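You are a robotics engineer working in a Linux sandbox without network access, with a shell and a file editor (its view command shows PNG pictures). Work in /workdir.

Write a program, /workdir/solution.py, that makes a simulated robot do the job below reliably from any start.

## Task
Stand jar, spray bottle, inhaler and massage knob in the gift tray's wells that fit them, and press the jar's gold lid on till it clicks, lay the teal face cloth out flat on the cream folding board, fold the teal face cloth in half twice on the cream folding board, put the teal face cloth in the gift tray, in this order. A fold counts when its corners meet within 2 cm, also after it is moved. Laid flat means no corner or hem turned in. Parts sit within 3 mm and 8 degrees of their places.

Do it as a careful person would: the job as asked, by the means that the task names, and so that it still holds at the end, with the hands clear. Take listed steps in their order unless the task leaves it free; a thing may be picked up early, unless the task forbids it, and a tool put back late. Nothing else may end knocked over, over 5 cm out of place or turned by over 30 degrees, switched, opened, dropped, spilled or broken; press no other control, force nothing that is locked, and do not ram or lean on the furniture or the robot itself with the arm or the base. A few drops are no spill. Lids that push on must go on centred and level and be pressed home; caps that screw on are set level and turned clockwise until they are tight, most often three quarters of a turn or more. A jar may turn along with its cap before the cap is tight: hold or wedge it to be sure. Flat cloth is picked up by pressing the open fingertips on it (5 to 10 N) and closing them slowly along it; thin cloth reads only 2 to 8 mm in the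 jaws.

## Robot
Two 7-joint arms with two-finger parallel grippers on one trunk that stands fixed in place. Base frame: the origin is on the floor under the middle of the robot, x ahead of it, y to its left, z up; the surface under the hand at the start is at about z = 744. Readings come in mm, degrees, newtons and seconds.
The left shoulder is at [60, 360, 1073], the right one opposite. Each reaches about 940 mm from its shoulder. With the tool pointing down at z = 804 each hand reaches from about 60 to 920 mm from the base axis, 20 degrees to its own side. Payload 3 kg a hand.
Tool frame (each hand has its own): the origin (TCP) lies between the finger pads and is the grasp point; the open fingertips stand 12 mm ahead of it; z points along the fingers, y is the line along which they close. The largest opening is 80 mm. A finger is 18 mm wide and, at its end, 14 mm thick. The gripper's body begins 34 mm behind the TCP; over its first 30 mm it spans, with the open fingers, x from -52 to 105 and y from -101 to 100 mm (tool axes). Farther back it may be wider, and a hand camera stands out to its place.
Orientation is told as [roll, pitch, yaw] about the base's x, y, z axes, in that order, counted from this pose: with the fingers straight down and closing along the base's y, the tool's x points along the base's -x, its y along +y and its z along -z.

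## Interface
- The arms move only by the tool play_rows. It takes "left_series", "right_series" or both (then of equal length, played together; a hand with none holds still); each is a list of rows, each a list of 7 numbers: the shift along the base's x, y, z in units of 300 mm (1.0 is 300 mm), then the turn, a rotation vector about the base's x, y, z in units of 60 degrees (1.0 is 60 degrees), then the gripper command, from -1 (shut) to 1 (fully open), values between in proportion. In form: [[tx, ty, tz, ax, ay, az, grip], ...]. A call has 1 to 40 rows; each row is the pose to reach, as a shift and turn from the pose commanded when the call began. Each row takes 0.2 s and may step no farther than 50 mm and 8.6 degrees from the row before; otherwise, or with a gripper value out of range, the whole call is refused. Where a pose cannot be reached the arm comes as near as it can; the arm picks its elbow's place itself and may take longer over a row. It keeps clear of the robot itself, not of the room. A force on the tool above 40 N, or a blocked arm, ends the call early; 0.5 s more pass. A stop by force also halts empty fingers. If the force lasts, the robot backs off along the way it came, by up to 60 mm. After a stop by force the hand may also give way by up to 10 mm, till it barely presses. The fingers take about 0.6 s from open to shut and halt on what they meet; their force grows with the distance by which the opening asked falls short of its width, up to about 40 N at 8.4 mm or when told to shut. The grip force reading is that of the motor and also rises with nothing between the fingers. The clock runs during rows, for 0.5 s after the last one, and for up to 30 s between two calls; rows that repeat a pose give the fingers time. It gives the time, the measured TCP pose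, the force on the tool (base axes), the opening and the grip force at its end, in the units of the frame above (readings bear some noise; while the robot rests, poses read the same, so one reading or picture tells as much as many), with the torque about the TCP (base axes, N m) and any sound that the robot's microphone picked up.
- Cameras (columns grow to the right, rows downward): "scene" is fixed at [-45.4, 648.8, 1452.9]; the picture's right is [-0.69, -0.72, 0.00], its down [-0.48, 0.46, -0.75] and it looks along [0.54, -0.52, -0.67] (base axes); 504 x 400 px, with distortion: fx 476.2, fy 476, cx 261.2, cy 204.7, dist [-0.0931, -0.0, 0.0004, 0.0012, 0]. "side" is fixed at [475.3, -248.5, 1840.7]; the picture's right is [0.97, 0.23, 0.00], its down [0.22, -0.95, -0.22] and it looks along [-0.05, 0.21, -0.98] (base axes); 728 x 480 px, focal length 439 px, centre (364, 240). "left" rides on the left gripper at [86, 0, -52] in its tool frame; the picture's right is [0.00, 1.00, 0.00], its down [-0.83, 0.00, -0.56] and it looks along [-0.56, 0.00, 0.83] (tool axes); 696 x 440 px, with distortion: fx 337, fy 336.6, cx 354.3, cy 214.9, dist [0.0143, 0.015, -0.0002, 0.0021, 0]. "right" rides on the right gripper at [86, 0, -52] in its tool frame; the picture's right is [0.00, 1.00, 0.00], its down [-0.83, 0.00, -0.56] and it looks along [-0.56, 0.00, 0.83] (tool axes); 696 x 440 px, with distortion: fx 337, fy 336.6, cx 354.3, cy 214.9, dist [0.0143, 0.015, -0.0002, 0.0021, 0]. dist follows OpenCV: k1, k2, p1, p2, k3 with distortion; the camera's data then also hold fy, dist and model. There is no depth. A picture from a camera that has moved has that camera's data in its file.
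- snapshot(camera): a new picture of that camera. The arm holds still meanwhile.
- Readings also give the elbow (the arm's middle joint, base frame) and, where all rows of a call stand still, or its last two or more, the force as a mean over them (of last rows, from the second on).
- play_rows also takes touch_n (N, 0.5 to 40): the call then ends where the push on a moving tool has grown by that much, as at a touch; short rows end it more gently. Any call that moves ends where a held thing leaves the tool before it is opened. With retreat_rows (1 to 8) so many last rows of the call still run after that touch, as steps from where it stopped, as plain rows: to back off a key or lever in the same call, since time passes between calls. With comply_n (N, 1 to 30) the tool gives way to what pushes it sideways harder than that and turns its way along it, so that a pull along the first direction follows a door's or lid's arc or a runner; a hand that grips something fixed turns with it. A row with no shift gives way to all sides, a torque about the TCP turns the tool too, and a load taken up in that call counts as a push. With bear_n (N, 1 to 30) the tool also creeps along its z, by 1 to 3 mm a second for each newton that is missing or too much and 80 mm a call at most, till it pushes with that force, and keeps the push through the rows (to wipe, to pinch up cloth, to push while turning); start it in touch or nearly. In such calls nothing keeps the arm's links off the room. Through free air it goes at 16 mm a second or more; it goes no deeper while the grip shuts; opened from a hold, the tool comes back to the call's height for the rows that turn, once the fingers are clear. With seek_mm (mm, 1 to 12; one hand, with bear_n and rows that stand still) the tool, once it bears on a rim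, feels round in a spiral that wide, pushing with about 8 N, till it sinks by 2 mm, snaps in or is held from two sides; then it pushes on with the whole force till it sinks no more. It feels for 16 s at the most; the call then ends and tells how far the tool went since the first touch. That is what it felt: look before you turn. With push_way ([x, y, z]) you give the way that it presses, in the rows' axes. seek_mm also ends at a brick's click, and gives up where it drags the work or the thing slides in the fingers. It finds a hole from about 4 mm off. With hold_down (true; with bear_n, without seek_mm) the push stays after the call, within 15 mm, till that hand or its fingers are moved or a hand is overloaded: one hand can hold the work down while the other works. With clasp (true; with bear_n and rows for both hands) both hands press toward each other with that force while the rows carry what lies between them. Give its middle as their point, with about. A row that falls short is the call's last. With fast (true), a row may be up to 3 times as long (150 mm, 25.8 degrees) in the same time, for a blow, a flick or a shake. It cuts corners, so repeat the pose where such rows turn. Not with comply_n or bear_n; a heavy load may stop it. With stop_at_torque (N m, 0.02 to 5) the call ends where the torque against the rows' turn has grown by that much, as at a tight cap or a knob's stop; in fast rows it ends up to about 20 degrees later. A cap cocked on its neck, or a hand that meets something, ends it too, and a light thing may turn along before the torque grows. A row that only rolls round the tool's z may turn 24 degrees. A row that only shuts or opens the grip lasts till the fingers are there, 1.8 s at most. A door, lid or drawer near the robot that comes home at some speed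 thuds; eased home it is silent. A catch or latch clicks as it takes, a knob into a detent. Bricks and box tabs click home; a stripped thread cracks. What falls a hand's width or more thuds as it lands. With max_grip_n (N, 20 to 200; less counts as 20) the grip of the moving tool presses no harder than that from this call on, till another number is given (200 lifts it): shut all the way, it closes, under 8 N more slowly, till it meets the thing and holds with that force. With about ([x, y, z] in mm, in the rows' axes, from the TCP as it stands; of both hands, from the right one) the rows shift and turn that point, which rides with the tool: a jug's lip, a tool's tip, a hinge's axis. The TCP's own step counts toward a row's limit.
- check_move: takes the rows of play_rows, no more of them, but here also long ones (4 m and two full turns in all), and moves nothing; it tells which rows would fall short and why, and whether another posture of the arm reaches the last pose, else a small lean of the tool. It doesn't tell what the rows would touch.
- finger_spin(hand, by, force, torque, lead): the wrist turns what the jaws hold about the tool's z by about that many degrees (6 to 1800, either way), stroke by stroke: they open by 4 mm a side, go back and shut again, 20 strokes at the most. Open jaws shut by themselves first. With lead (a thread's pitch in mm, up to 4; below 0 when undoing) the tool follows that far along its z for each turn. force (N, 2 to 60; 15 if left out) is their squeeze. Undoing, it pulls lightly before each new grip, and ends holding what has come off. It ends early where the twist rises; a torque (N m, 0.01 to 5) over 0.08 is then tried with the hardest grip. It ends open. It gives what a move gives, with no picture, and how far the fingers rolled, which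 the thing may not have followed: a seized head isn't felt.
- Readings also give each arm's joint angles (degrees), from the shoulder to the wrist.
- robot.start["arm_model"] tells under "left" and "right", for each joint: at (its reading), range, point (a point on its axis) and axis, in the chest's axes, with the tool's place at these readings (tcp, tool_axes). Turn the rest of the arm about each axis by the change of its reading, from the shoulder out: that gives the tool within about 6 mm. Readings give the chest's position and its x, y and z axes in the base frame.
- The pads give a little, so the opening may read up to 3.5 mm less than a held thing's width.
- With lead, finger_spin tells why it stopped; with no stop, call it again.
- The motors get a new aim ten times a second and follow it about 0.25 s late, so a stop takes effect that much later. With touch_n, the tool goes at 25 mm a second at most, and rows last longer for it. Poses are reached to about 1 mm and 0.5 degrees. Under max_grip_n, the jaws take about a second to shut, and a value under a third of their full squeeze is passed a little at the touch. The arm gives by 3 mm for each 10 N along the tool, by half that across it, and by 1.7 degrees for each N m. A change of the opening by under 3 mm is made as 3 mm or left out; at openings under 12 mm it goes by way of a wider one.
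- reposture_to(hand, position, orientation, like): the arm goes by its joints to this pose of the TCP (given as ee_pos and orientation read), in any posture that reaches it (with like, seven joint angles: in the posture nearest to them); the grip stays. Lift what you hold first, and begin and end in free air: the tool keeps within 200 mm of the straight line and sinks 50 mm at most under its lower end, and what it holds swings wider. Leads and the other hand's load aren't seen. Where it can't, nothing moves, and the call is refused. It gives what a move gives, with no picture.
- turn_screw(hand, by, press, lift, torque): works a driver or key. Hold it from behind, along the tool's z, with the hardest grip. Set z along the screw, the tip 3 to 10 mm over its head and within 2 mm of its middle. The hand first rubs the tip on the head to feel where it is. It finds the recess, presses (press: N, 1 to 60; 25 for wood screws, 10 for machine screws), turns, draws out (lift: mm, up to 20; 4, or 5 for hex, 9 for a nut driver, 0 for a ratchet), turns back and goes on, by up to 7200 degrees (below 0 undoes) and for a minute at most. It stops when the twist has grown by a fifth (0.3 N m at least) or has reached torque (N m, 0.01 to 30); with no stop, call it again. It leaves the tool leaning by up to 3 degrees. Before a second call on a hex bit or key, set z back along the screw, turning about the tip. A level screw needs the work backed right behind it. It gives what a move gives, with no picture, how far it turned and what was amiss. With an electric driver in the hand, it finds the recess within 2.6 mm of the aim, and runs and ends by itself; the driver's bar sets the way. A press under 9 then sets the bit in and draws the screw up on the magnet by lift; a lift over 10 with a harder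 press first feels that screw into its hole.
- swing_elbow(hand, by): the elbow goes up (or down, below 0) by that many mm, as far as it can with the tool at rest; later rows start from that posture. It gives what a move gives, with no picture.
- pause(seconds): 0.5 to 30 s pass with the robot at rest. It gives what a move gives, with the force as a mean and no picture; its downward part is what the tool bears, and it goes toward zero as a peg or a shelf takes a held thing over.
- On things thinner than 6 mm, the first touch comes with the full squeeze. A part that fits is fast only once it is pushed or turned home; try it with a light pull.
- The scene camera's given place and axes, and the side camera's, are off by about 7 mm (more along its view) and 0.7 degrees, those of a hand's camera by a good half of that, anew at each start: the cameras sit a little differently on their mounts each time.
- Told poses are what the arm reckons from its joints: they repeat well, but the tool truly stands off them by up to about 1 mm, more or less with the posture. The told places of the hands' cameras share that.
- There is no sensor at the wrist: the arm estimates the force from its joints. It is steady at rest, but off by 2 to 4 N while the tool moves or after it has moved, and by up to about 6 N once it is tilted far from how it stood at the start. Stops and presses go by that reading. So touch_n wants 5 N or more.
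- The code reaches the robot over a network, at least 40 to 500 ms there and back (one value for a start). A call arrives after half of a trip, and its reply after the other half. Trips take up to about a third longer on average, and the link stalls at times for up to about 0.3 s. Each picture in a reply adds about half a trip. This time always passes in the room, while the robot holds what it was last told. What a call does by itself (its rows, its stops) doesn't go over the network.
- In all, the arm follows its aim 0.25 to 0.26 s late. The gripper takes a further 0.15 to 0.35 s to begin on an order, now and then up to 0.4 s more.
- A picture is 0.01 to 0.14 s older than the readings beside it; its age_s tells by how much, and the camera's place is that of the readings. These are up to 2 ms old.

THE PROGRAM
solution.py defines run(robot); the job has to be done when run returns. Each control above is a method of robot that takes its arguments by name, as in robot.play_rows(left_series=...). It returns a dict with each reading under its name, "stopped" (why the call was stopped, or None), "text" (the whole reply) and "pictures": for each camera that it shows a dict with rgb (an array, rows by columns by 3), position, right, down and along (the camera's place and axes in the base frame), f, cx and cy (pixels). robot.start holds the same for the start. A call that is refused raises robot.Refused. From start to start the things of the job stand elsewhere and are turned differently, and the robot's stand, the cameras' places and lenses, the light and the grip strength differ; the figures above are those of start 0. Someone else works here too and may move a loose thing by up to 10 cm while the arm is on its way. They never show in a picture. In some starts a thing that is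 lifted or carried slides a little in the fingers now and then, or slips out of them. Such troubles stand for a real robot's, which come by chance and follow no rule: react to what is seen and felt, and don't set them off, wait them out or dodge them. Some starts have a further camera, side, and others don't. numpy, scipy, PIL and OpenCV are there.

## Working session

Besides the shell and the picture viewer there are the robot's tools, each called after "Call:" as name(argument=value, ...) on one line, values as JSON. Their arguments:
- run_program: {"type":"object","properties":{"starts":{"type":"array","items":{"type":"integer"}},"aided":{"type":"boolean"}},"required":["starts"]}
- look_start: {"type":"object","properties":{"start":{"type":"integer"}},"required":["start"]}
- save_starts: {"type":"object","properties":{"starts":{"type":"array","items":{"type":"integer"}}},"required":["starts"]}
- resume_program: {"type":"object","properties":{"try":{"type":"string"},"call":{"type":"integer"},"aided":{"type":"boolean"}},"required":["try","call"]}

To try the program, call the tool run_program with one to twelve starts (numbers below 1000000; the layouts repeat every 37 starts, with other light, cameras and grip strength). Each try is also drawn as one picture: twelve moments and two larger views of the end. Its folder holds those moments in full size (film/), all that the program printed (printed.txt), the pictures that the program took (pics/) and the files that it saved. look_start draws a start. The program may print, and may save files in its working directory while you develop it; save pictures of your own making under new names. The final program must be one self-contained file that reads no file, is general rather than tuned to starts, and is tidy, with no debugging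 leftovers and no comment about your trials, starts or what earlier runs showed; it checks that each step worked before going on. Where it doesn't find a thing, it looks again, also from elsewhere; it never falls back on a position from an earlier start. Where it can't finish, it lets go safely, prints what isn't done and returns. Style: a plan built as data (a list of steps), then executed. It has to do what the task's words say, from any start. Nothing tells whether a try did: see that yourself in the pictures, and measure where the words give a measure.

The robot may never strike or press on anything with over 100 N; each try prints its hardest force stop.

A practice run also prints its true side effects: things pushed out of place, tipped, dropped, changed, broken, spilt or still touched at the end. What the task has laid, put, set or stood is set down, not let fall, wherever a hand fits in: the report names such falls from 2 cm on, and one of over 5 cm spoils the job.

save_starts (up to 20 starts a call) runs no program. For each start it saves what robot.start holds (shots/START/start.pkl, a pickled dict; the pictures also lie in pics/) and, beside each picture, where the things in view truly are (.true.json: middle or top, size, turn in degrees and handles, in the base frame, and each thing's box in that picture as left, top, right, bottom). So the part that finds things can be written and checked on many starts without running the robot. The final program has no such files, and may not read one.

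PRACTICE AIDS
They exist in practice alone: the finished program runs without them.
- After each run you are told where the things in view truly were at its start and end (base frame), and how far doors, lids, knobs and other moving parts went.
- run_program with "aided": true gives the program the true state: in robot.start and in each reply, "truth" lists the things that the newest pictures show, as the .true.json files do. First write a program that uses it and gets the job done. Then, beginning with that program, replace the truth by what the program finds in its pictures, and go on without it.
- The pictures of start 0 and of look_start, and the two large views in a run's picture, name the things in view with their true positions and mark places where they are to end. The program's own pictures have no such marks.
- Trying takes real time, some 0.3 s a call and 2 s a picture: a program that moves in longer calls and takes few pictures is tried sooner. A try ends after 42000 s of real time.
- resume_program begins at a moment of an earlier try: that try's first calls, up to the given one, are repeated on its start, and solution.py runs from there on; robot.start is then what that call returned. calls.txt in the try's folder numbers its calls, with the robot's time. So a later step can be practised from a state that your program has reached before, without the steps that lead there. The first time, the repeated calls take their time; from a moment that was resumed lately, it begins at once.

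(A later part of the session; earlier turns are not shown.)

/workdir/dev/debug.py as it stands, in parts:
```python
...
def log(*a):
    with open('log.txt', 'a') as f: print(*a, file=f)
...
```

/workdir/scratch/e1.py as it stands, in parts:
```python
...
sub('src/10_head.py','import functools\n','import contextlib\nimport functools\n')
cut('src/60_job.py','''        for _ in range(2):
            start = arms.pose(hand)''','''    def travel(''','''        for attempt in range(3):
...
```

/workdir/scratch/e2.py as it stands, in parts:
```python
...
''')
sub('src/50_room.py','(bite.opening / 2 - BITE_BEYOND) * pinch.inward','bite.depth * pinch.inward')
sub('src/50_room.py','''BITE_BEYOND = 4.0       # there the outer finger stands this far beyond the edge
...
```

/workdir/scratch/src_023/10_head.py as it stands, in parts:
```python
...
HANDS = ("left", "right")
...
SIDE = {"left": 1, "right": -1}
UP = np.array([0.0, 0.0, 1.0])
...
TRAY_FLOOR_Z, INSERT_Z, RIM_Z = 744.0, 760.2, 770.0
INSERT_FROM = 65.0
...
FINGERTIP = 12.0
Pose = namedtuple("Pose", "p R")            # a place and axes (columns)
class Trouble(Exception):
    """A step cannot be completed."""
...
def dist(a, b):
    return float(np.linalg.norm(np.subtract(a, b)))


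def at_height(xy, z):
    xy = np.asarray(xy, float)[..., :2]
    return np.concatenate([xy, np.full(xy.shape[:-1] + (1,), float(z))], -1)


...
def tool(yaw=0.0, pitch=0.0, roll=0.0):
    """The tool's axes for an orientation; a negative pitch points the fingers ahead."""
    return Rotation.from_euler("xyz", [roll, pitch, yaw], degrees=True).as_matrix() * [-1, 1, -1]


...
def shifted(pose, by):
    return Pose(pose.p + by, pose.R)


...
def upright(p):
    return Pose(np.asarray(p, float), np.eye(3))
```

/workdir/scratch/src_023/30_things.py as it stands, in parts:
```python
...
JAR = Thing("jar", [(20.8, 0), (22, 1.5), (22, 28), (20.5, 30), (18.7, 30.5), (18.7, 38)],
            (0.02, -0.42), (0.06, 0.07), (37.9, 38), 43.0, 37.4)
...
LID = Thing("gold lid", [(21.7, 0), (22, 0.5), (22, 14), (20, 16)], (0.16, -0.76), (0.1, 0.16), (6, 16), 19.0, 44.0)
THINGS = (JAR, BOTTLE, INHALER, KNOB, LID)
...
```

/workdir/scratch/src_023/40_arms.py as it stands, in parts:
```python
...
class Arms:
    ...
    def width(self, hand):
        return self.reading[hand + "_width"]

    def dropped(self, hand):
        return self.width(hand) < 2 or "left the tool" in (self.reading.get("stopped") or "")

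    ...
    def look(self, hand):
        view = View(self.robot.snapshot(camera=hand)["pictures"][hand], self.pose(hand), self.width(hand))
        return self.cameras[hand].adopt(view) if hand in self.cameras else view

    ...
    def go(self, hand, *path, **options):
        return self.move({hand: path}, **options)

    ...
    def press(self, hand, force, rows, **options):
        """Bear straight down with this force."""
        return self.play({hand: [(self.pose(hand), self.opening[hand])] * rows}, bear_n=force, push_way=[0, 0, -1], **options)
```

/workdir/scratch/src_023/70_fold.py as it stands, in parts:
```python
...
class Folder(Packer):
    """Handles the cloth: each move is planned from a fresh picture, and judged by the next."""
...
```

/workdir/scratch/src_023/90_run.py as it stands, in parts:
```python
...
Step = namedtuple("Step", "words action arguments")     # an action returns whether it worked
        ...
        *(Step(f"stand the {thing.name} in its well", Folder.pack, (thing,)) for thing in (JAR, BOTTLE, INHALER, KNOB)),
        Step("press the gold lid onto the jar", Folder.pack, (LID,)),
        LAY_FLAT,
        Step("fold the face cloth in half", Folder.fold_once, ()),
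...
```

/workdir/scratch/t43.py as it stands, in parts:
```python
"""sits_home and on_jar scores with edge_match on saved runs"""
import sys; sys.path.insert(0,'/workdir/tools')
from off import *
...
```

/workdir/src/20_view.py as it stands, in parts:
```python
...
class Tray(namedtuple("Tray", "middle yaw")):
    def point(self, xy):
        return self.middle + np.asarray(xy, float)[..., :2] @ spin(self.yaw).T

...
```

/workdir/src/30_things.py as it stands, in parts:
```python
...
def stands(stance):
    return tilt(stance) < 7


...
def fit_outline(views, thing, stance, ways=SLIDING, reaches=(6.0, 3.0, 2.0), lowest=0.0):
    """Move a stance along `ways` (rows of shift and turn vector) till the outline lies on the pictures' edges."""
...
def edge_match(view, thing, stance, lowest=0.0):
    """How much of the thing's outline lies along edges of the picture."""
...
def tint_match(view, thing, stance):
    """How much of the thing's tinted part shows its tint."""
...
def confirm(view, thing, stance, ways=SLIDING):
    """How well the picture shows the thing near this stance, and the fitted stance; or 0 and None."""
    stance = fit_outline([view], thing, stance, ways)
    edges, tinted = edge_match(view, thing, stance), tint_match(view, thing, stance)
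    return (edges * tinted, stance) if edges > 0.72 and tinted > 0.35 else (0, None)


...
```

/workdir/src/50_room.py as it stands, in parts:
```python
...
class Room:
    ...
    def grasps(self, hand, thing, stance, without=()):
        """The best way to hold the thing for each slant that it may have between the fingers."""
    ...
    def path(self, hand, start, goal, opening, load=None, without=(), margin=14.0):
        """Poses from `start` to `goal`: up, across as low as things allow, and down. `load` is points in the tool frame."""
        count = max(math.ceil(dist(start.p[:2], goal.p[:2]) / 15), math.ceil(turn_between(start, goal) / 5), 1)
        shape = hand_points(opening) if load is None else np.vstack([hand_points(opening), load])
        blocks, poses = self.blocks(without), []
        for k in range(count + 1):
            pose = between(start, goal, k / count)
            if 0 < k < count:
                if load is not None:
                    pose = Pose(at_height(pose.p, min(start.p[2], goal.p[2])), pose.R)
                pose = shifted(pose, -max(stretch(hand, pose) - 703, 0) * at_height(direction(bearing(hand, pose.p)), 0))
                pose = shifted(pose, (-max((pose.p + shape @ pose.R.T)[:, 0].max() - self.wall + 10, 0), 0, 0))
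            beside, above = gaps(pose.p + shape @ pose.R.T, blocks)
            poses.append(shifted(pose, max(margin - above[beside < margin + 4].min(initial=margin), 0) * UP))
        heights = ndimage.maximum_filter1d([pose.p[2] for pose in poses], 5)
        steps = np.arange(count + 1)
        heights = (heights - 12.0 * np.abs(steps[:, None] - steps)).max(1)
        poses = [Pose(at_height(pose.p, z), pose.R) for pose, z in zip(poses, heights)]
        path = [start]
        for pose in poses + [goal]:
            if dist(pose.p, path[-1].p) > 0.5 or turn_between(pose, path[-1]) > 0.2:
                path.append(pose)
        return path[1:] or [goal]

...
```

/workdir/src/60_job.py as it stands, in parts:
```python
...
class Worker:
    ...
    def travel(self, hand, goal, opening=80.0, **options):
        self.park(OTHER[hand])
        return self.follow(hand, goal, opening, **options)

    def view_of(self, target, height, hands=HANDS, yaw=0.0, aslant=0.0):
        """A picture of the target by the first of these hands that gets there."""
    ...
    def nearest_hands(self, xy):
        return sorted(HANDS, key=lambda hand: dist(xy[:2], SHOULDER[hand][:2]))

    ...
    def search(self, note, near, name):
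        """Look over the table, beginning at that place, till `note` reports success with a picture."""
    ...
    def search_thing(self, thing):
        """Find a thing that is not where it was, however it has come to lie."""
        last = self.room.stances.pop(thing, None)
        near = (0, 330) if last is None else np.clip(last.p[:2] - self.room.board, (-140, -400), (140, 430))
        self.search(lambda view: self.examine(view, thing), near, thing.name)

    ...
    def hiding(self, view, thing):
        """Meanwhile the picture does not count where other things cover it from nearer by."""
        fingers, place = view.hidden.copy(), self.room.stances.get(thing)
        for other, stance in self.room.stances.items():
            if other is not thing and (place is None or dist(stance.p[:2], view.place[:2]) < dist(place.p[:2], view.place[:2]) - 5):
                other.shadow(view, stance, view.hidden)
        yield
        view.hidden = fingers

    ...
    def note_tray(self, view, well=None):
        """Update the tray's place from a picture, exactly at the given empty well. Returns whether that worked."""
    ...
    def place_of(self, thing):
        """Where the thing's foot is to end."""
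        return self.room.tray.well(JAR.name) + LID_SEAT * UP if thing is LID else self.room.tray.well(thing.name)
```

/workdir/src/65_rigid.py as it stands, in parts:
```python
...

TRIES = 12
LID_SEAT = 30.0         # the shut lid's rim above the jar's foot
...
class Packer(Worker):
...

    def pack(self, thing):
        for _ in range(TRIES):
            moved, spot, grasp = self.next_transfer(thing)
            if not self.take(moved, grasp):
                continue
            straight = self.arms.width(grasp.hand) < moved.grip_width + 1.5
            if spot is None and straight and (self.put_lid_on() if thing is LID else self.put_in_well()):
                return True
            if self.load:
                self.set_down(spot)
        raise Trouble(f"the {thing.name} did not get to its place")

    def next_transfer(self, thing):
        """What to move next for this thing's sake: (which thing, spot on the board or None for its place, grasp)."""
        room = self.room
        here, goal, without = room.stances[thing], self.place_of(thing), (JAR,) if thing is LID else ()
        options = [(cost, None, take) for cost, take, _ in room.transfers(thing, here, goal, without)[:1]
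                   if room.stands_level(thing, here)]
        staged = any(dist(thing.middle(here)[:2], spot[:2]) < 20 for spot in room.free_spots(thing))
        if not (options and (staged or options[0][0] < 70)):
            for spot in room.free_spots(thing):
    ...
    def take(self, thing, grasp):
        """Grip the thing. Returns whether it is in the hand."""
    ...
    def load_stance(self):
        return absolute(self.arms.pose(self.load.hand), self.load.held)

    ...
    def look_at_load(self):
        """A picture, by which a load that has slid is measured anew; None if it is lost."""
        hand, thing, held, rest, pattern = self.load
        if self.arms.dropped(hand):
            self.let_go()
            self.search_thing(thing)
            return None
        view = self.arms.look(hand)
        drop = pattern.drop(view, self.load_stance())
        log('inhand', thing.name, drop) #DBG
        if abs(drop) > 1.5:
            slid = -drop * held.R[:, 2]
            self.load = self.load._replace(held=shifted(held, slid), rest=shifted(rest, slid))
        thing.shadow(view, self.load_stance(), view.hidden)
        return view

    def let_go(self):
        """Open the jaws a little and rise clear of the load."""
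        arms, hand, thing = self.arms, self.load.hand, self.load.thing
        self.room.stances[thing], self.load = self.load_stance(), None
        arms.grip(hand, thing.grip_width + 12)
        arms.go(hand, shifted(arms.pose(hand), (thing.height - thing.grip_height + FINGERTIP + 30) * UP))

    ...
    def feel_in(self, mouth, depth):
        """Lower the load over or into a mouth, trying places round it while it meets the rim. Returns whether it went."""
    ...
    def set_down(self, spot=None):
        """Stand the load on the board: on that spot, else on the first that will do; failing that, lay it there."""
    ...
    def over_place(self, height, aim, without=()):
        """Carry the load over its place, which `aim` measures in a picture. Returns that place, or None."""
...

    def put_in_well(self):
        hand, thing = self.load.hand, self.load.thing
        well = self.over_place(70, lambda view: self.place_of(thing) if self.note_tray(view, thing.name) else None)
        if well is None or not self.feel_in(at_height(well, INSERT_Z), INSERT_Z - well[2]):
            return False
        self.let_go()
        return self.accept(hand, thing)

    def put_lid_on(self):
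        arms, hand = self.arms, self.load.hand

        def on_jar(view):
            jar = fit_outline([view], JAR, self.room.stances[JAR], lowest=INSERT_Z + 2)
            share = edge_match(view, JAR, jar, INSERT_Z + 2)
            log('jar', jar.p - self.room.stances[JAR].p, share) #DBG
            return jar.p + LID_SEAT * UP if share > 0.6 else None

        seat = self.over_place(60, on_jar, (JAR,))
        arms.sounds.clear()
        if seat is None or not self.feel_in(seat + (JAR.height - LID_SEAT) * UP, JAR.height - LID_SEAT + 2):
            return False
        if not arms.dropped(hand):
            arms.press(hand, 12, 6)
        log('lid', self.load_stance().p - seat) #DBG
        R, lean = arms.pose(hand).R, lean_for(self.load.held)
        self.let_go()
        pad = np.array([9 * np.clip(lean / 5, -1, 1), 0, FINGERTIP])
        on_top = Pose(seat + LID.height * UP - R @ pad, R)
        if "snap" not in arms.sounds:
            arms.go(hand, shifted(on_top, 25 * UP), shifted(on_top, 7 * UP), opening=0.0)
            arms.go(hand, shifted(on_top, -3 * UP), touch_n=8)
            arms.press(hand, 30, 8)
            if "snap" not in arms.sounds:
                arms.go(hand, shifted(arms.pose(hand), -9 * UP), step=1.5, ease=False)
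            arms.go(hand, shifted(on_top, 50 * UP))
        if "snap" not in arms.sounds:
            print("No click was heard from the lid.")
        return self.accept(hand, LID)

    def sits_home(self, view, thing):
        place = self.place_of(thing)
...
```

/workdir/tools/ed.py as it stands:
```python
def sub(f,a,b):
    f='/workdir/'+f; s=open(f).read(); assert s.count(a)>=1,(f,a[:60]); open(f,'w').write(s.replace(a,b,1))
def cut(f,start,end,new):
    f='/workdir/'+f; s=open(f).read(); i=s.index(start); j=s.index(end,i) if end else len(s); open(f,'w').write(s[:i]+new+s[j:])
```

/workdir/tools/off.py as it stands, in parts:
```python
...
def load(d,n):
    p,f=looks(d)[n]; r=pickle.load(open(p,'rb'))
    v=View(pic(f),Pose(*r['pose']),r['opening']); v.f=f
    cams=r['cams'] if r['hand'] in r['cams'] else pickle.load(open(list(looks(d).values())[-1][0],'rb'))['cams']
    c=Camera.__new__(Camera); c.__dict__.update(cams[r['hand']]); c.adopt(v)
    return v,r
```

```bash
cd /workdir; python3 - <<'E'
import sys; sys.path.insert(0,'/workdir/tools')
from ed import *
sub('src/50_room.py','''                if load is not None:
                    pose = Pose(at_height(pose.p, min(start.p[2], goal.p[2])), pose.R)
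''','')
f='src/60_job.py'
sub(f,'''            if other is not thing and (place is None or dist(stance.p[:2], view.place[:2]) < dist(place.p[:2], view.place[:2]) - 5):
''','''            nearer = place is None or dist(stance.p[:2], view.place[:2]) < dist(place.p[:2], view.place[:2]) - 5
            if nearer and other is not thing and (thing, other) != (LID, JAR):
''')
f='src/65_rigid.py'
cut(f,'    def pack(self','    def next_transfer','''    def pack(self, thing):
        for _ in range(TRIES):
            if self.at_place(thing):
                if self.accept(thing):
                    return True
                continue
            moved, spot, grasp = self.next_transfer(thing)
            if self.take(moved, grasp):
                if spot is None and self.arms.width(grasp.hand) < moved.grip_width + 1.5:
                    self.put_lid_on() if thing is LID else self.put_in_well()
                if self.load:
                    self.set_down(spot)
        raise Trouble(f"the {thing.name} did not get to its place")

    def at_place(self, thing):
        stance = self.room.stances[thing]
        return stands(stance) and dist(stance.p, self.place_of(thing)) < 5

''')
sub(f,'TRIES = 12','TRIES = 16')
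cut(f,'    def put_in_well(',None,'''    def put_in_well(self):
        thing = self.load.thing
        well = self.over_place(70, lambda view: self.place_of(thing) if self.note_tray(view, thing.name) else None)
        if well is not None and self.feel_in(at_height(well, INSERT_Z), INSERT_Z - well[2]):
            self.let_go(upright(well))

    def seat_on_jar(self, view):
        jar = fit_outline([view], JAR, self.room.stances[JAR], lowest=INSERT_Z + 2)
        return jar.p + LID_SEAT * UP if edge_match(view, JAR, jar, INSERT_Z + 2) > 0.7 else None

    def put_lid_on(self):
        arms, hand = self.arms, self.load.hand
        seat = self.over_place(60, self.seat_on_jar, (JAR,))
        arms.sounds.clear()
        if seat is not None and self.feel_in(seat + (JAR.height - LID_SEAT) * UP, JAR.height - LID_SEAT + 2):
            if not arms.dropped(hand):
                arms.press(hand, 12, 6)
            self.let_go(upright(self.place_of(LID)))

    def press_lid(self):
        """Bear on the lid's middle with shut fingers till it clicks."""
        arms, room = self.arms, self.room
        for attempt in range(3):
            if "snap" in arms.sounds:
                return True
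            lid = room.stances[LID]
            ways = [(grasp.cost + dist(arms.pose(hand).p, lid.p) / 30, grasp) for hand in HANDS for grasp in room.grasps(hand, LID, lid)]
            if not ways:
                break
            _, hand, lean, yaw = min(ways)[1]
            R = tool(yaw, -lean)
            offset = LID.height * UP - R @ (9 * np.clip(lean / 5, -1, 1), 0, FINGERTIP)
            self.travel(hand, Pose(lid.p + offset + 45 * UP, R), 60.0)
            view = arms.look(hand)
            with self.hiding(view, LID):
                seen = confirm(view, LID, lid)[1]
            log('lid seen', seen and seen.p - lid.p) #DBG
            if seen is None or dist(seen.p, lid.p) > 6:
                self.check_things()
                continue
            on_top = Pose(at_height((seen.p + lid.p) / 2, lid.p[2]) + offset, R)
            arms.go(hand, shifted(on_top, 25 * UP), shifted(on_top, 7 * UP), opening=0.0)
            arms.go(hand, shifted(on_top, -3 * UP), touch_n=8)
            arms.press(hand, 30, 8)
            if "snap" not in arms.sounds:
                arms.go(hand, shifted(arms.pose(hand), -9 * UP), step=1.5, ease=False)
            arms.go(hand, shifted(on_top, 50 * UP))
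        if "snap" not in arms.sounds:
            print("No click was heard from the lid.")
        return True

    def sits_home(self, view, thing):
        place = self.place_of(thing)
        with self.hiding(view, thing):
            stance = fit_outline([view], thing, upright(place), lowest=INSERT_Z + 2)
            edges = edge_match(view, thing, stance, INSERT_Z + 2)
            tinted = tint_match(view, thing, stance) if place[2] + thing.tinted[1] > RIM_Z else 1.0
        log('home', thing.name, stance.p - place, round(edges, 2), round(tinted, 2)) #DBG
        return edges > 0.7 and tinted > 0.4 and dist(stance.p, place) < 4.5

    def accept(self, thing):
        """Check in two pictures, aslant and from above, that the thing is at its place; if not, find out where it is."""
        place = self.place_of(thing)
        hands = sorted(HANDS, key=lambda hand: dist(self.arms.pose(hand).p, place))
        self.placed.add(thing)
        self.room.stances[thing] = upright(place)
        votes = [self.sits_home(self.arms.look(hands[0]), thing)]
        for yaw, aslant in ((0, 0), (-SIDE[hands[0]] * 60, 25), (0, 25)):
            view = self.view_of(self.place_of(thing), 240, hands, yaw, aslant)
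            votes.append(self.sits_home(view, thing) or self.note_tray(view) and self.sits_home(view, thing))
            if sum(votes) == 2:
                return True
        self.placed.discard(thing)
        self.search_thing(thing)
        return False

    def check_things(self):
        """Find the tray anew, and bring back what is no longer at its place in it."""
        self.search(self.note_tray, self.room.tray.middle - self.room.board, "gift tray")
        view = self.view_of(at_height(self.room.tray.point((0, INSERT_FROM)), RIM_Z), 260, self.nearest_hands(self.room.tray.middle))
        for thing in THINGS[1:]:
            if thing in self.placed and not self.sits_home(view, thing):
                self.pack(thing)
        return True
''')
sub(f,'''    def let_go(self):
        """Open the jaws a little and rise clear of the load."""
        arms, hand, thing = self.arms, self.load.hand, self.load.thing
        self.room.stances[thing], self.load = self.load_stance(), None''','''    def let_go(self, stance=None):
        """Open the jaws a little and rise clear of the load, which is to be left at that stance."""
        arms, hand, thing = self.arms, self.load.hand, self.load.thing
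        self.room.stances[thing], self.load = stance or self.load_stance(), None''')
sub(f,'''                self.let_go()
                self.room.stances[thing] = upright(base)
''','''                self.let_go(upright(base))
''')
sub('src/90_run.py','''        Step("press the gold lid onto the jar", Folder.pack, (LID,)),
''','''        Step("set the gold lid on the jar", Folder.pack, (LID,)),
        Step("press the lid till it clicks", Folder.press_lid, ()),
''')
E
sed -n '/def feel_in/,/def set_down/p' src/65_rigid.py; grep -h "heard" runs/023_start*/log.txt | grep -o "'heard', '[a-z ]*'" | sort | uniq -c; grep -h -B1 "'snap'" runs/023_start*/log.txt | grep snap | sed -E 's/ [LR] \[.*\(.heard/ heard/' | cut -c1-120
```

```text
    def feel_in(self, mouth, depth):
        """Lower the load over or into a mouth, trying places round it while it meets the rim. Returns whether it went."""
        arms, hand = self.arms, self.load.hand
        for offset in at_height([(0, 0), *2.5 * ring(6)[[0, 3, 1, 4, 2, 5]]], 0):
            self.lower(mouth + offset, depth + 4)
            log('depth', self.load_stance().p - mouth + depth * UP) #DBG
            if arms.dropped(hand):
                return True
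            if self.load_stance().p[2] > mouth[2] - 3.5:
                self.look_at_load()
            if self.load_stance().p[2] < mouth[2] - 3.5:
                return True
            arms.go(hand, shifted(arms.pose(hand), 7 * UP))
        arms.go(hand, shifted(arms.pose(hand), 30 * UP))
        return False

    def set_down(self, spot=None):
     12 'heard', 'snap'
#159 [286.2 +4s] 1 {'touch_n': 8} heard', 'snap')
#99 [173.7 +11s] 8 {'bear_n': 30, 'push_way': [0, 0, -1]} heard', 'snap')
#93 [155.0 +10s] 6 {'bear_n': 12, 'push_way': [0, 0, -1]} heard', 'snap')
#109 [197.7 +8s] 8 {'bear_n': 30, 'push_way': [0, 0, -1]} heard', 'snap')
#107 [169.3 +12s] 8 {'bear_n': 30, 'push_way': [0, 0, -1]} heard', 'snap')
#141 [251.1 +8s] 8 {'bear_n': 30, 'push_way': [0, 0, -1]} heard', 'snap')
#110 [167.7 +11s] 8 {'bear_n': 30, 'push_way': [0, 0, -1]} heard', 'snap')
#203 [324.7 +9s] 8 {'bear_n': 30, 'push_way': [0, 0, -1]} heard', 'snap')
#140 [217.5 +7s] 8 {'bear_n': 30, 'push_way': [0, 0, -1]} heard', 'snap')
#197 [345.1 +9s] 8 {'bear_n': 30, 'push_way': [0, 0, -1]} heard', 'snap')
#99 [195.3 +9s] 8 {'bear_n': 30, 'push_way': [0, 0, -1]} heard', 'snap')
#141 [220.4 +6s] 8 {'bear_n': 30, 'push_way': [0, 0, -1]} heard', 'snap')
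```

```bash
cd /workdir; wc -l src/*; ls dev tools runs | head -120
```

```text
   142 src/10_head.py
   292 src/20_view.py
   271 src/30_things.py
   128 src/35_cloth.py
   159 src/40_arms.py
   215 src/50_room.py
   200 src/60_job.py
   282 src/65_rigid.py
   260 src/70_fold.py
    33 src/90_run.py
  1982 total
dev:
__pycache__
base.py
clothx.py
cycle.py
debug.py
reachx.py
resume.py
x.py

runs:
002_start1
004_start0
005_start0
005_start2
005_start6
005_start9
006_start0
007_start0
007_start10
007_start18
007_start7
008_start0
008_start1
008_start11
008_start14
008_start26
008_start28
008_start5
008_start8
009_start25
010_start0
010_start1
010_start17
010_start28
010_start34
010_start8
011_start0
012_start17
013_start0
013_start1
013_start17
013_start28
013_start34
013_start8
014_start0
014_start1
014_start17
014_start26
014_start28
014_start34
015_start28
016_start0
017_start0
018_start0
019_start0
020_start0
021_start0
022_start0
023_start12
023_start14
023_start16
023_start2
023_start21
023_start24
023_start26
023_start28
023_start3
023_start5
023_start7
023_start9

tools:
build.sh
cl.py
ed.py
folds.py
heaps.py
mont.py
off.py
offs.py
pics.py
seq.sh
st.sh
summ.py
```

```bash
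cd /workdir; cat src/10_head.py src/20_view.py
```

```text
"""Pack a gift tray: four things into their wells, the lid onto the jar, and a face cloth
that is spread on the folding board, folded twice and laid into the tray's compartment.

Lengths are in mm, angles in degrees, all in the robot's base frame.
"""
import contextlib
import functools
import itertools
import math
from collections import namedtuple

import cv2
import numpy as np
from scipy import ndimage
from scipy.optimize import least_squares
from scipy.spatial import cKDTree
from scipy.spatial.transform import Rotation

HANDS = ("left", "right")
OTHER = {"left": "right", "right": "left"}
SIDE = {"left": 1, "right": -1}
UP = np.array([0.0, 0.0, 1.0])

# Measures of the workplace, from the board's middle.
TABLE_Z = 740.0
BOARD_Z = 744.0
BOARD_HALF = 183.0
EDGE_BLOOM = 1.7                            # the bright board looks this much wider
TABLE_LOW, TABLE_HIGH = np.array([-220.0, -475.0]), np.array([220.0, 505.0])
WALL_X = 228.0
KEEP_OUT = (((-170, 605), (230, 1100), 1010), ((-450, 530), (-210, 1100), 830),
            ((15, -1000), (230, -495), 1010), ((-230, -1000), (15, -530), 830))

# Measures of the tray, in its own frame: x along the row of wells, y toward that row.
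TRAY_HALF = np.array([103.0, 134.0])
TRAY_WALL = 4.0
TRAY_FLOOR_Z, INSERT_Z, RIM_Z = 744.0, 760.2, 770.0
INSERT_FROM = 65.0
COMPARTMENT, COMPARTMENT_HALF = np.array([0.0, -33.0]), np.array([98.0, 97.0])
WELLS = {"jar": (-69.8, 98.2, 22.5), "spray bottle": (-16.9, 98.2, 15.8),
         "inhaler": (28.1, 98.2, 9.2), "massage knob": (72.1, 98.2, 12.7)}

# Measures of the robot; those of a hand are in its tool frame.
SHOULDER = {"left": np.array([60.0, 360.0, 1073.0]), "right": np.array([60.0, -360.0, 1073.0])}
UPPER_ARM, FOREARM, WRIST_OFFSET, WRIST_BACK = 326.6, 392.8, 88.0, 207.0
CAMERA_SPOT = np.array([86.0, 0.0, -52.0])
CAMERA_TILT = 34.0
PAD_SPOT = np.array([0.3, 44.8, 1.4])       # the middle of what the camera sees of an open finger's pad
FINGERTIP = 12.0

Pose = namedtuple("Pose", "p R")            # a place and axes (columns)


class Trouble(Exception):
    """A step cannot be completed."""


# ---------------------------------------------------------------- geometry

def first(option):
    return option[0]


def unit(v):
    v = np.asarray(v, float)
    return v / max(np.linalg.norm(v), 1e-9)


def dist(a, b):
    return float(np.linalg.norm(np.subtract(a, b)))


def at_height(xy, z):
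    xy = np.asarray(xy, float)[..., :2]
    return np.concatenate([xy, np.full(xy.shape[:-1] + (1,), float(z))], -1)


def heading(v):
    return math.degrees(math.atan2(v[1], v[0]))


def direction(angle):
    return np.array([math.cos(math.radians(angle)), math.sin(math.radians(angle))])


def across(v):
    return np.array([-v[1], v[0]])


def spin(angle):
    return np.column_stack([direction(angle), direction(angle + 90)])


def wrap(angle, period=360.0):
    return (angle + period / 2) % period - period / 2


def ring(n):
    a = np.arange(n) * 2 * math.pi / n
    return np.column_stack([np.cos(a), np.sin(a)])


def disc(radius):
    return cv2.getStructuringElement(cv2.MORPH_ELLIPSE, (2 * int(radius) + 1,) * 2)


def turn(axis, angle):
    return Rotation.from_rotvec(unit(axis) * math.radians(angle)).as_matrix()


def tool(yaw=0.0, pitch=0.0, roll=0.0):
    """The tool's axes for an orientation; a negative pitch points the fingers ahead."""
    return Rotation.from_euler("xyz", [roll, pitch, yaw], degrees=True).as_matrix() * [-1, 1, -1]


def angles_of(R):
    """Yaw, pitch and roll of the tool's axes."""
    return Rotation.from_matrix(R * [-1, 1, -1]).as_euler("xyz", degrees=True)[::-1]


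def shifted(pose, by):
    return Pose(pose.p + by, pose.R)


def between(a, b, share):
    return Pose(a.p + (b.p - a.p) * share, tool(*(angles_of(a.R) * (1 - share) + angles_of(b.R) * share)))


def turn_between(a, b):
    return math.degrees(Rotation.from_matrix(b.R @ a.R.T).magnitude())


def relative(frame, pose):
    return Pose((pose.p - frame.p) @ frame.R, frame.R.T @ pose.R)


def absolute(frame, pose):
    return Pose(frame.p + frame.R @ pose.p, frame.R @ pose.R)


def upright(p):
    return Pose(np.asarray(p, float), np.eye(3))


# ---------------------------------------------------------------- pictures

def colour_of(rgb):
    """Per pixel the logarithms of red to green, of blue to green and of the brightness."""
    r, g, b = np.moveaxis(np.log(rgb.astype(np.float32) + 8), -1, 0)
    return np.stack([r - g, b - g, (r + g + b) / 3], -1)


def likeness(colour, tint, spread):
    """1 where a colour has this tint, falling to 0 away from it."""
    return np.exp(-0.5 * (((colour[..., :2] - np.float32(tint)) / np.float32(spread)) ** 2).sum(-1))


class View:
    """A picture of a hand's camera. Once that is calibrated, colours are told against the board's cream."""

    def __init__(self, picture, hand_pose, opening):
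        self.rgb = np.ascontiguousarray(picture["rgb"], np.uint8)
        self.colour = cv2.GaussianBlur(colour_of(self.rgb), (0, 0), 0.7)
        self.hand = hand_pose
        u, _, vt = np.linalg.svd(np.array([picture[k] for k in ("right", "down", "along")], float).T)
        self.told = Pose(np.array(picture["position"], float), u @ vt)
        self.place, self.axes = self.told
        self.lens = np.array([[picture["f"], 0, picture["cx"]],
                              [0, picture.get("fy", picture["f"]), picture["cy"]], [0, 0, 1.0]])
        self.distortion = np.array(picture.get("dist", [0] * 5), float)
        self.opening = opening
        self.hide_fingers(6.0)

    def correct(self, offset, mount):
        """Correct the told camera by an offset in the base frame and a shift and turn in its own axes."""
        self.place = self.told.p - offset + self.told.R @ mount[:3]
        self.axes = self.told.R @ Rotation.from_rotvec(np.radians(mount[3:])).as_matrix()

    def tool_point(self, point):
        return self.hand.p + point @ self.hand.R.T

    def project(self, points):
        points = np.asarray(points, float)
        c = (points.reshape(-1, 3) - self.place) @ self.axes
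        x, y = np.clip(c[:, :2] / np.maximum(c[:, 2:], 0.01), -1.6, 1.6).T
        k1, k2, p1, p2, k3 = self.distortion
        r2 = x * x + y * y
        gain = 1 + r2 * (k1 + r2 * (k2 + r2 * k3))
        u = x * gain + 2 * p1 * x * y + p2 * (r2 + 2 * x * x)
        v = y * gain + p1 * (r2 + 2 * y * y) + 2 * p2 * x * y
        pixels = np.column_stack([u, v]) * np.diag(self.lens)[:2] + self.lens[:2, 2]
        return pixels.reshape(points.shape[:-1] + (2,))

    def rays(self, pixels):
        flat = cv2.undistortPoints(np.asarray(pixels, float).reshape(-1, 1, 2), self.lens, self.distortion)
        return np.column_stack([flat.reshape(-1, 2), np.ones(len(flat))]) @ self.axes.T

    def on_plane(self, pixels, z):
        """Where the rays through these pixels meet the height z."""
        rays = self.rays(pixels)
        return self.place[:2] + rays[:, :2] * ((z - self.place[2]) / np.minimum(rays[:, 2:], -1e-3))

    def slopes(self):
        """Per pixel the gradients of the colour, scaled to about 1 at a clear edge."""
        colour = self.colour * np.float32([1.5, 1.5, 1])
        gradients = np.dstack([ndimage.gaussian_filter(colour, (1.2, 1.2, 0), order=order) for order in ((0, 1, 0), (1, 0, 0))])
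        return gradients / np.sqrt((gradients ** 2).sum(-1, keepdims=True) + 0.02 ** 2)

    def grain(self):
        """Per pixel the direction across the edge, as a vector at twice its angle."""
        u, v = self.slopes[..., :3], self.slopes[..., 3:]
        return np.dstack([(u * u - v * v).sum(-1), 2 * (u * v).sum(-1)])

    def pixel_size(self, point):
        return dist(point, self.place) / self.lens[0, 0]

    def sample(self, points, image=None):
        """The colours at a 2-D array of points, and where these are in plain sight."""
        pixels = self.project(points).astype(np.float32)
        u, v = pixels[..., 0], pixels[..., 1]
        values = cv2.remap(self.colour if image is None else image, u, v, cv2.INTER_LINEAR)
        hidden = cv2.remap(self.hidden, u, v, cv2.INTER_NEAREST, borderMode=cv2.BORDER_CONSTANT, borderValue=1)
        return values, hidden == 0

    def hide_fingers(self, margin):
        self.hidden = np.ones(self.rgb.shape[:2], np.uint8)
        self.hidden[2:-2, 2:-2] = 0
        sections = ((-margin, FINGERTIP + margin), (14 + margin, FINGERTIP + margin), (-margin, -30), (32, -30))
        for side in (-1, 1):
            corners = np.array([[x, side * (self.opening / 2 + y), z] for x in (-9 - margin, 9 + margin) for y, z in sections])
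            hull = cv2.convexHull(np.round(self.project(self.tool_point(corners))).astype(np.int32))
            cv2.fillConvexPoly(self.hidden, hull, 1)


class Plan:
    """A view redrawn from above at one height: rows run along x, columns along y."""

    def __init__(self, view, low, high, z, step=1.0):
        self.low, self.step = np.array(low, float), step
        self.grid = np.stack(np.meshgrid(np.arange(low[0], high[0], step), np.arange(low[1], high[1], step),
                                         indexing="ij"), -1)
        self.colour, self.seen = view.sample(at_height(self.grid, z))

    def cell(self, xy):
        return (np.asarray(xy, float) - self.low) / self.step

    def place(self, cell):
        return self.low + np.asarray(cell, float) * self.step

    def read(self, image, xy):
        return ndimage.map_coordinates(image, np.moveaxis(self.cell(xy), -1, 0), order=1, mode="constant")


def find_edges(view, points, outward, reach, least):
    """From each point look along `outward` for the steepest fall in brightness.

    Returns the pixels of these edges and which of the points have a clear one.
    """
    offsets = np.linspace(-reach, reach, 49)
    values, seen = view.sample(points[:, None] + outward[:, None] * offsets[:, None], view.rgb.astype(np.float32))
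    level = values.mean(-1)
    fall = -ndimage.gaussian_filter1d(level, 1.5, axis=1, order=1, mode="nearest")
    fall[~ndimage.minimum_filter1d(seen, 11, axis=1)] = 0
    best = np.clip(fall.argmax(1), 1, len(offsets) - 2)
    rows = np.arange(len(points))
    before, peak, after = (fall[rows, best + k] for k in (-1, 0, 1))
    fine = np.clip(0.5 * (before - after) / np.minimum(before - 2 * peak + after, -1e-6), -1, 1)
    offset = (best + fine) * (offsets[1] - offsets[0]) - reach
    inner, outer = level[rows, np.maximum(best - 5, 0)], level[rows, np.minimum(best + 5, len(offsets) - 1)]
    clear = (before > 0) & (after > 0) & (inner - outer > least * inner) & (np.abs(offset) < 0.9 * reach)
    return view.project(points + outward * offset[:, None]), clear


# ---------------------------------------------------------------- the board and the cameras' mounts

def find_board(views):
    """The middle of the bright square, roughly, or None."""
    step, total = 3.0, 0.0
    half = round(BOARD_HALF / step)
    for view in views:
        plan = Plan(view, (100, -600), (1150, 950), BOARD_Z, step)
        clear = ndimage.minimum_filter(plan.seen, 7)
        sides = []
        for axis in (0, 1):
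            rise = np.where(clear, ndimage.gaussian_filter1d(plan.colour[..., 2], 1.5, axis=axis, order=1), 0)
            line = ndimage.uniform_filter1d(rise.clip(-0.04, 0.04), 2 * half, axis=1 - axis) / 0.04
            sides += [np.roll(line, half, axis), -np.roll(line, -half, axis)]
        total = np.maximum(total, np.array(sides))
    score = total.sum(0) + 2 * total.min(0)
    best = np.unravel_index(score.argmax(), score.shape)
    return plan.place(best) if score[best] > 2.0 else None


def board_edges(view, board, reach):
    """Pixels on the board's rim, and the outward direction (degrees from the board's x) of their side."""
    angles = np.repeat([0, 90, 180, 270], 30)
    normals = np.array([direction(board[2] + a) for a in angles])
    along = np.tile(np.linspace(-0.94, 0.94, 30), 4)[:, None] * (normals @ spin(-90))
    points = at_height(board[:2] + BOARD_HALF * (normals + along), BOARD_Z)
    pixels, clear = find_edges(view, points, at_height(normals, 0), reach, 0.08)
    clear &= (normals @ (view.place[:2] - board[:2])) < BOARD_HALF + 20      # no side face in sight
    return pixels[clear], angles[clear]


def find_pads(views):
    """The middles (pixels) of the open fingers' dark pads, which stay put from picture to picture, or None."""
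    level = np.median([view.colour[..., 2] for view in views], 0).astype(np.float32)
    found = []
    for side in (-1, 1):
        u, v = np.round(views[0].project(views[0].tool_point(PAD_SPOT * (1, side, 1)))).astype(int)
        left, top = max(u - 90, 0), v - 100
        window = level[top:v + 100, left:u + 90]
        smooth = cv2.blur(window, (25, 25))
        seed = np.unravel_index(smooth.argmin(), smooth.shape)
        dark = window < (smooth[seed] + np.percentile(window, 60)) / 2
        labels = ndimage.label(cv2.morphologyEx(dark.astype(np.uint8), cv2.MORPH_OPEN, disc(4)))[0]
        rows, columns = np.nonzero((labels == labels[seed]) & (labels > 0))
        if not 2500 < len(rows) < 9000:
            return None
        found.append([left + columns.mean(), top + rows.mean()])
    return np.array(found)


class Camera:
    """A hand camera's mount and colour cast, fitted to its pictures of the board and of its own fingers."""

    def __init__(self, views, middle):
        self.offset = np.median([view.told.p - view.tool_point(CAMERA_SPOT) for view in views], 0)
        pads = find_pads(views)
        expected = np.array([0, 0, 0, 0, 0, 0, *middle, 0, EDGE_BLOOM])
        doubt = np.array([3, 3, 6, 0.35, 0.35, 0.35, 20, 20, 0.5, 0.4])

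        def misfit(values, edges):
            parts = [(values - expected) / doubt]
            for view, (pixels, angles) in zip(views, edges):
                view.correct(self.offset, values[:6])
                if len(pixels):
                    a = np.radians(values[8] + angles)
                    x, y = (view.on_plane(pixels, BOARD_Z) - values[6:8]).T
                    parts.append(x * np.cos(a) + y * np.sin(a) - BOARD_HALF - values[9])
                if pads is not None:
                    parts.append((view.project(view.tool_point(PAD_SPOT * [[1, -1, 1], [1, 1, 1]])) - pads).ravel() / 1.5)
            return np.concatenate(parts)

        values = expected
        for reach in (20.0, 8.0):
            edges = [board_edges(view, values[6:9], reach) for view in views]
            values = least_squares(misfit, values, args=(edges,), loss="soft_l1", f_scale=reach / 8, max_nfev=20).x
            left_over = np.abs(misfit(values, edges))
        self.mount, self.board = values[:6], values[6:8]
        self.fits = pads is not None and len(left_over) > 100 and np.median(left_over) < 0.8
        samples = [view.sample(at_height(self.board + 110 * ring(24), BOARD_Z)[None]) for view in views]
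        self.cream = np.median(np.vstack([values[seen] for values, seen in samples]), 0)

    def adopt(self, view):
        view.correct(self.offset, self.mount)
        view.colour -= self.cream
        view.hide_fingers(2.5)
        return view


# ---------------------------------------------------------------- the tray

WOOD = (0.19, -0.26), (0.07, 0.09)


class Tray(namedtuple("Tray", "middle yaw")):
    def point(self, xy):
        return self.middle + np.asarray(xy, float)[..., :2] @ spin(self.yaw).T

    def local(self, xy):
        return (np.asarray(xy, float)[..., :2] - self.middle) @ spin(self.yaw)

    def covers(self, xy, margin=0.0):
        return bool((np.abs(self.local(xy)) < TRAY_HALF + margin).all())

    def well(self, name):
        return at_height(self.point(WELLS[name]), TRAY_FLOOR_Z)


def sight_tray(view, low, high):
    """The tray, roughly, by its brown compartment and rim around the pale insert, or None."""
    step = 4.0
    plan = Plan(view, low - 60, high + 60, INSERT_Z, step)
    on_table = ((plan.grid > low - 10) & (plan.grid < high + 10)).all(-1)
    brown = (likeness(plan.colour, *WOOD) > 0.2) & on_table & plan.seen
    if brown.sum() < 300:
        return None
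    pale = (likeness(plan.colour, (0, 0), (0.06, 0.06)) > 0.3) & (plan.colour[..., 2] > np.median(plan.colour[brown, 2]) + 0.25)
    rows, columns = (slice(max(c.min() - 40, 0), c.max() + 40) for c in np.nonzero(brown))
    maps = [((2.0 * m - 1) * plan.seen)[rows, columns].astype(np.float32) for m in (brown, pale)]
    offsets = np.stack(np.meshgrid(*[np.arange(-48, 49) * step] * 2, indexing="ij"), -1)
    best = (1.0, None)
    for yaw in np.arange(-180, 180, 4.0):
        x, y = np.moveaxis(offsets @ spin(yaw), -1, 0)
        beyond = np.maximum(np.abs(x) - TRAY_HALF[0], np.abs(y) - TRAY_HALF[1])
        solid = np.all([np.hypot(x - u, y - v) > radius for u, v, radius in WELLS.values()], 0)
        insert = (y > INSERT_FROM) & (beyond < -5) & solid
        rim = (y > INSERT_FROM) & (beyond >= -5) & (beyond < 1)
        compartment, around = (y < INSERT_FROM - 4) & (beyond < 0), (beyond > 4) & (beyond < 24)
        patterns = (0.5 * (compartment / compartment.sum() - around / around.sum() + rim / rim.sum()),
                    0.7 * insert / insert.sum())
        score = sum(cv2.filter2D(m, -1, p.astype(np.float32), borderType=cv2.BORDER_CONSTANT) for m, p in zip(maps, patterns))
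        if score.max() > best[0]:
            cell = np.unravel_index(score.argmax(), score.shape)
            best = score.max(), Tray(plan.place(np.add(cell, (rows.start, columns.start))), yaw)
    return best[1]


def fit_wells(view, tray, names):
    """Fit the tray to the rims of these empty wells, the first of them above all. None if that one isn't seen."""
    wells = np.repeat([WELLS[name] for name in names], 36, 0)
    outward = np.tile(ring(36), (len(names), 1))
    weight = np.where(np.arange(len(wells)) < 36, 1.0, 0.5)
    for reach in (9.0, 5.0, 3.0):
        rims = at_height(tray.point(wells) + outward * wells[:, 2:], INSERT_Z)
        pixels, clear = find_edges(view, rims, at_height(-outward, 0), reach, 0.1)
        if clear.sum() < 12:
            return None
        rims, start = view.on_plane(pixels, INSERT_Z), tray

        def moved(change):
            turned = Tray(start.middle, start.yaw + change[2])
            return Tray(start.middle + change[:2] + start.point(wells[0]) - turned.point(wells[0]), turned.yaw)

        def gaps(change):
            return np.linalg.norm(rims - moved(change).point(wells), axis=1) - wells[:, 2]

        change = least_squares(lambda c: np.append((gaps(c) * weight)[clear], c[2] * 0.3), np.zeros(3),
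                               loss="cauchy", f_scale=reach / 6, max_nfev=15).x
        tray, hits = moved(change), clear & (np.abs(gaps(change)) < 0.4 + view.pixel_size(tray.well(names[0])))
    return tray if hits[:36].sum() >= 18 else None
```

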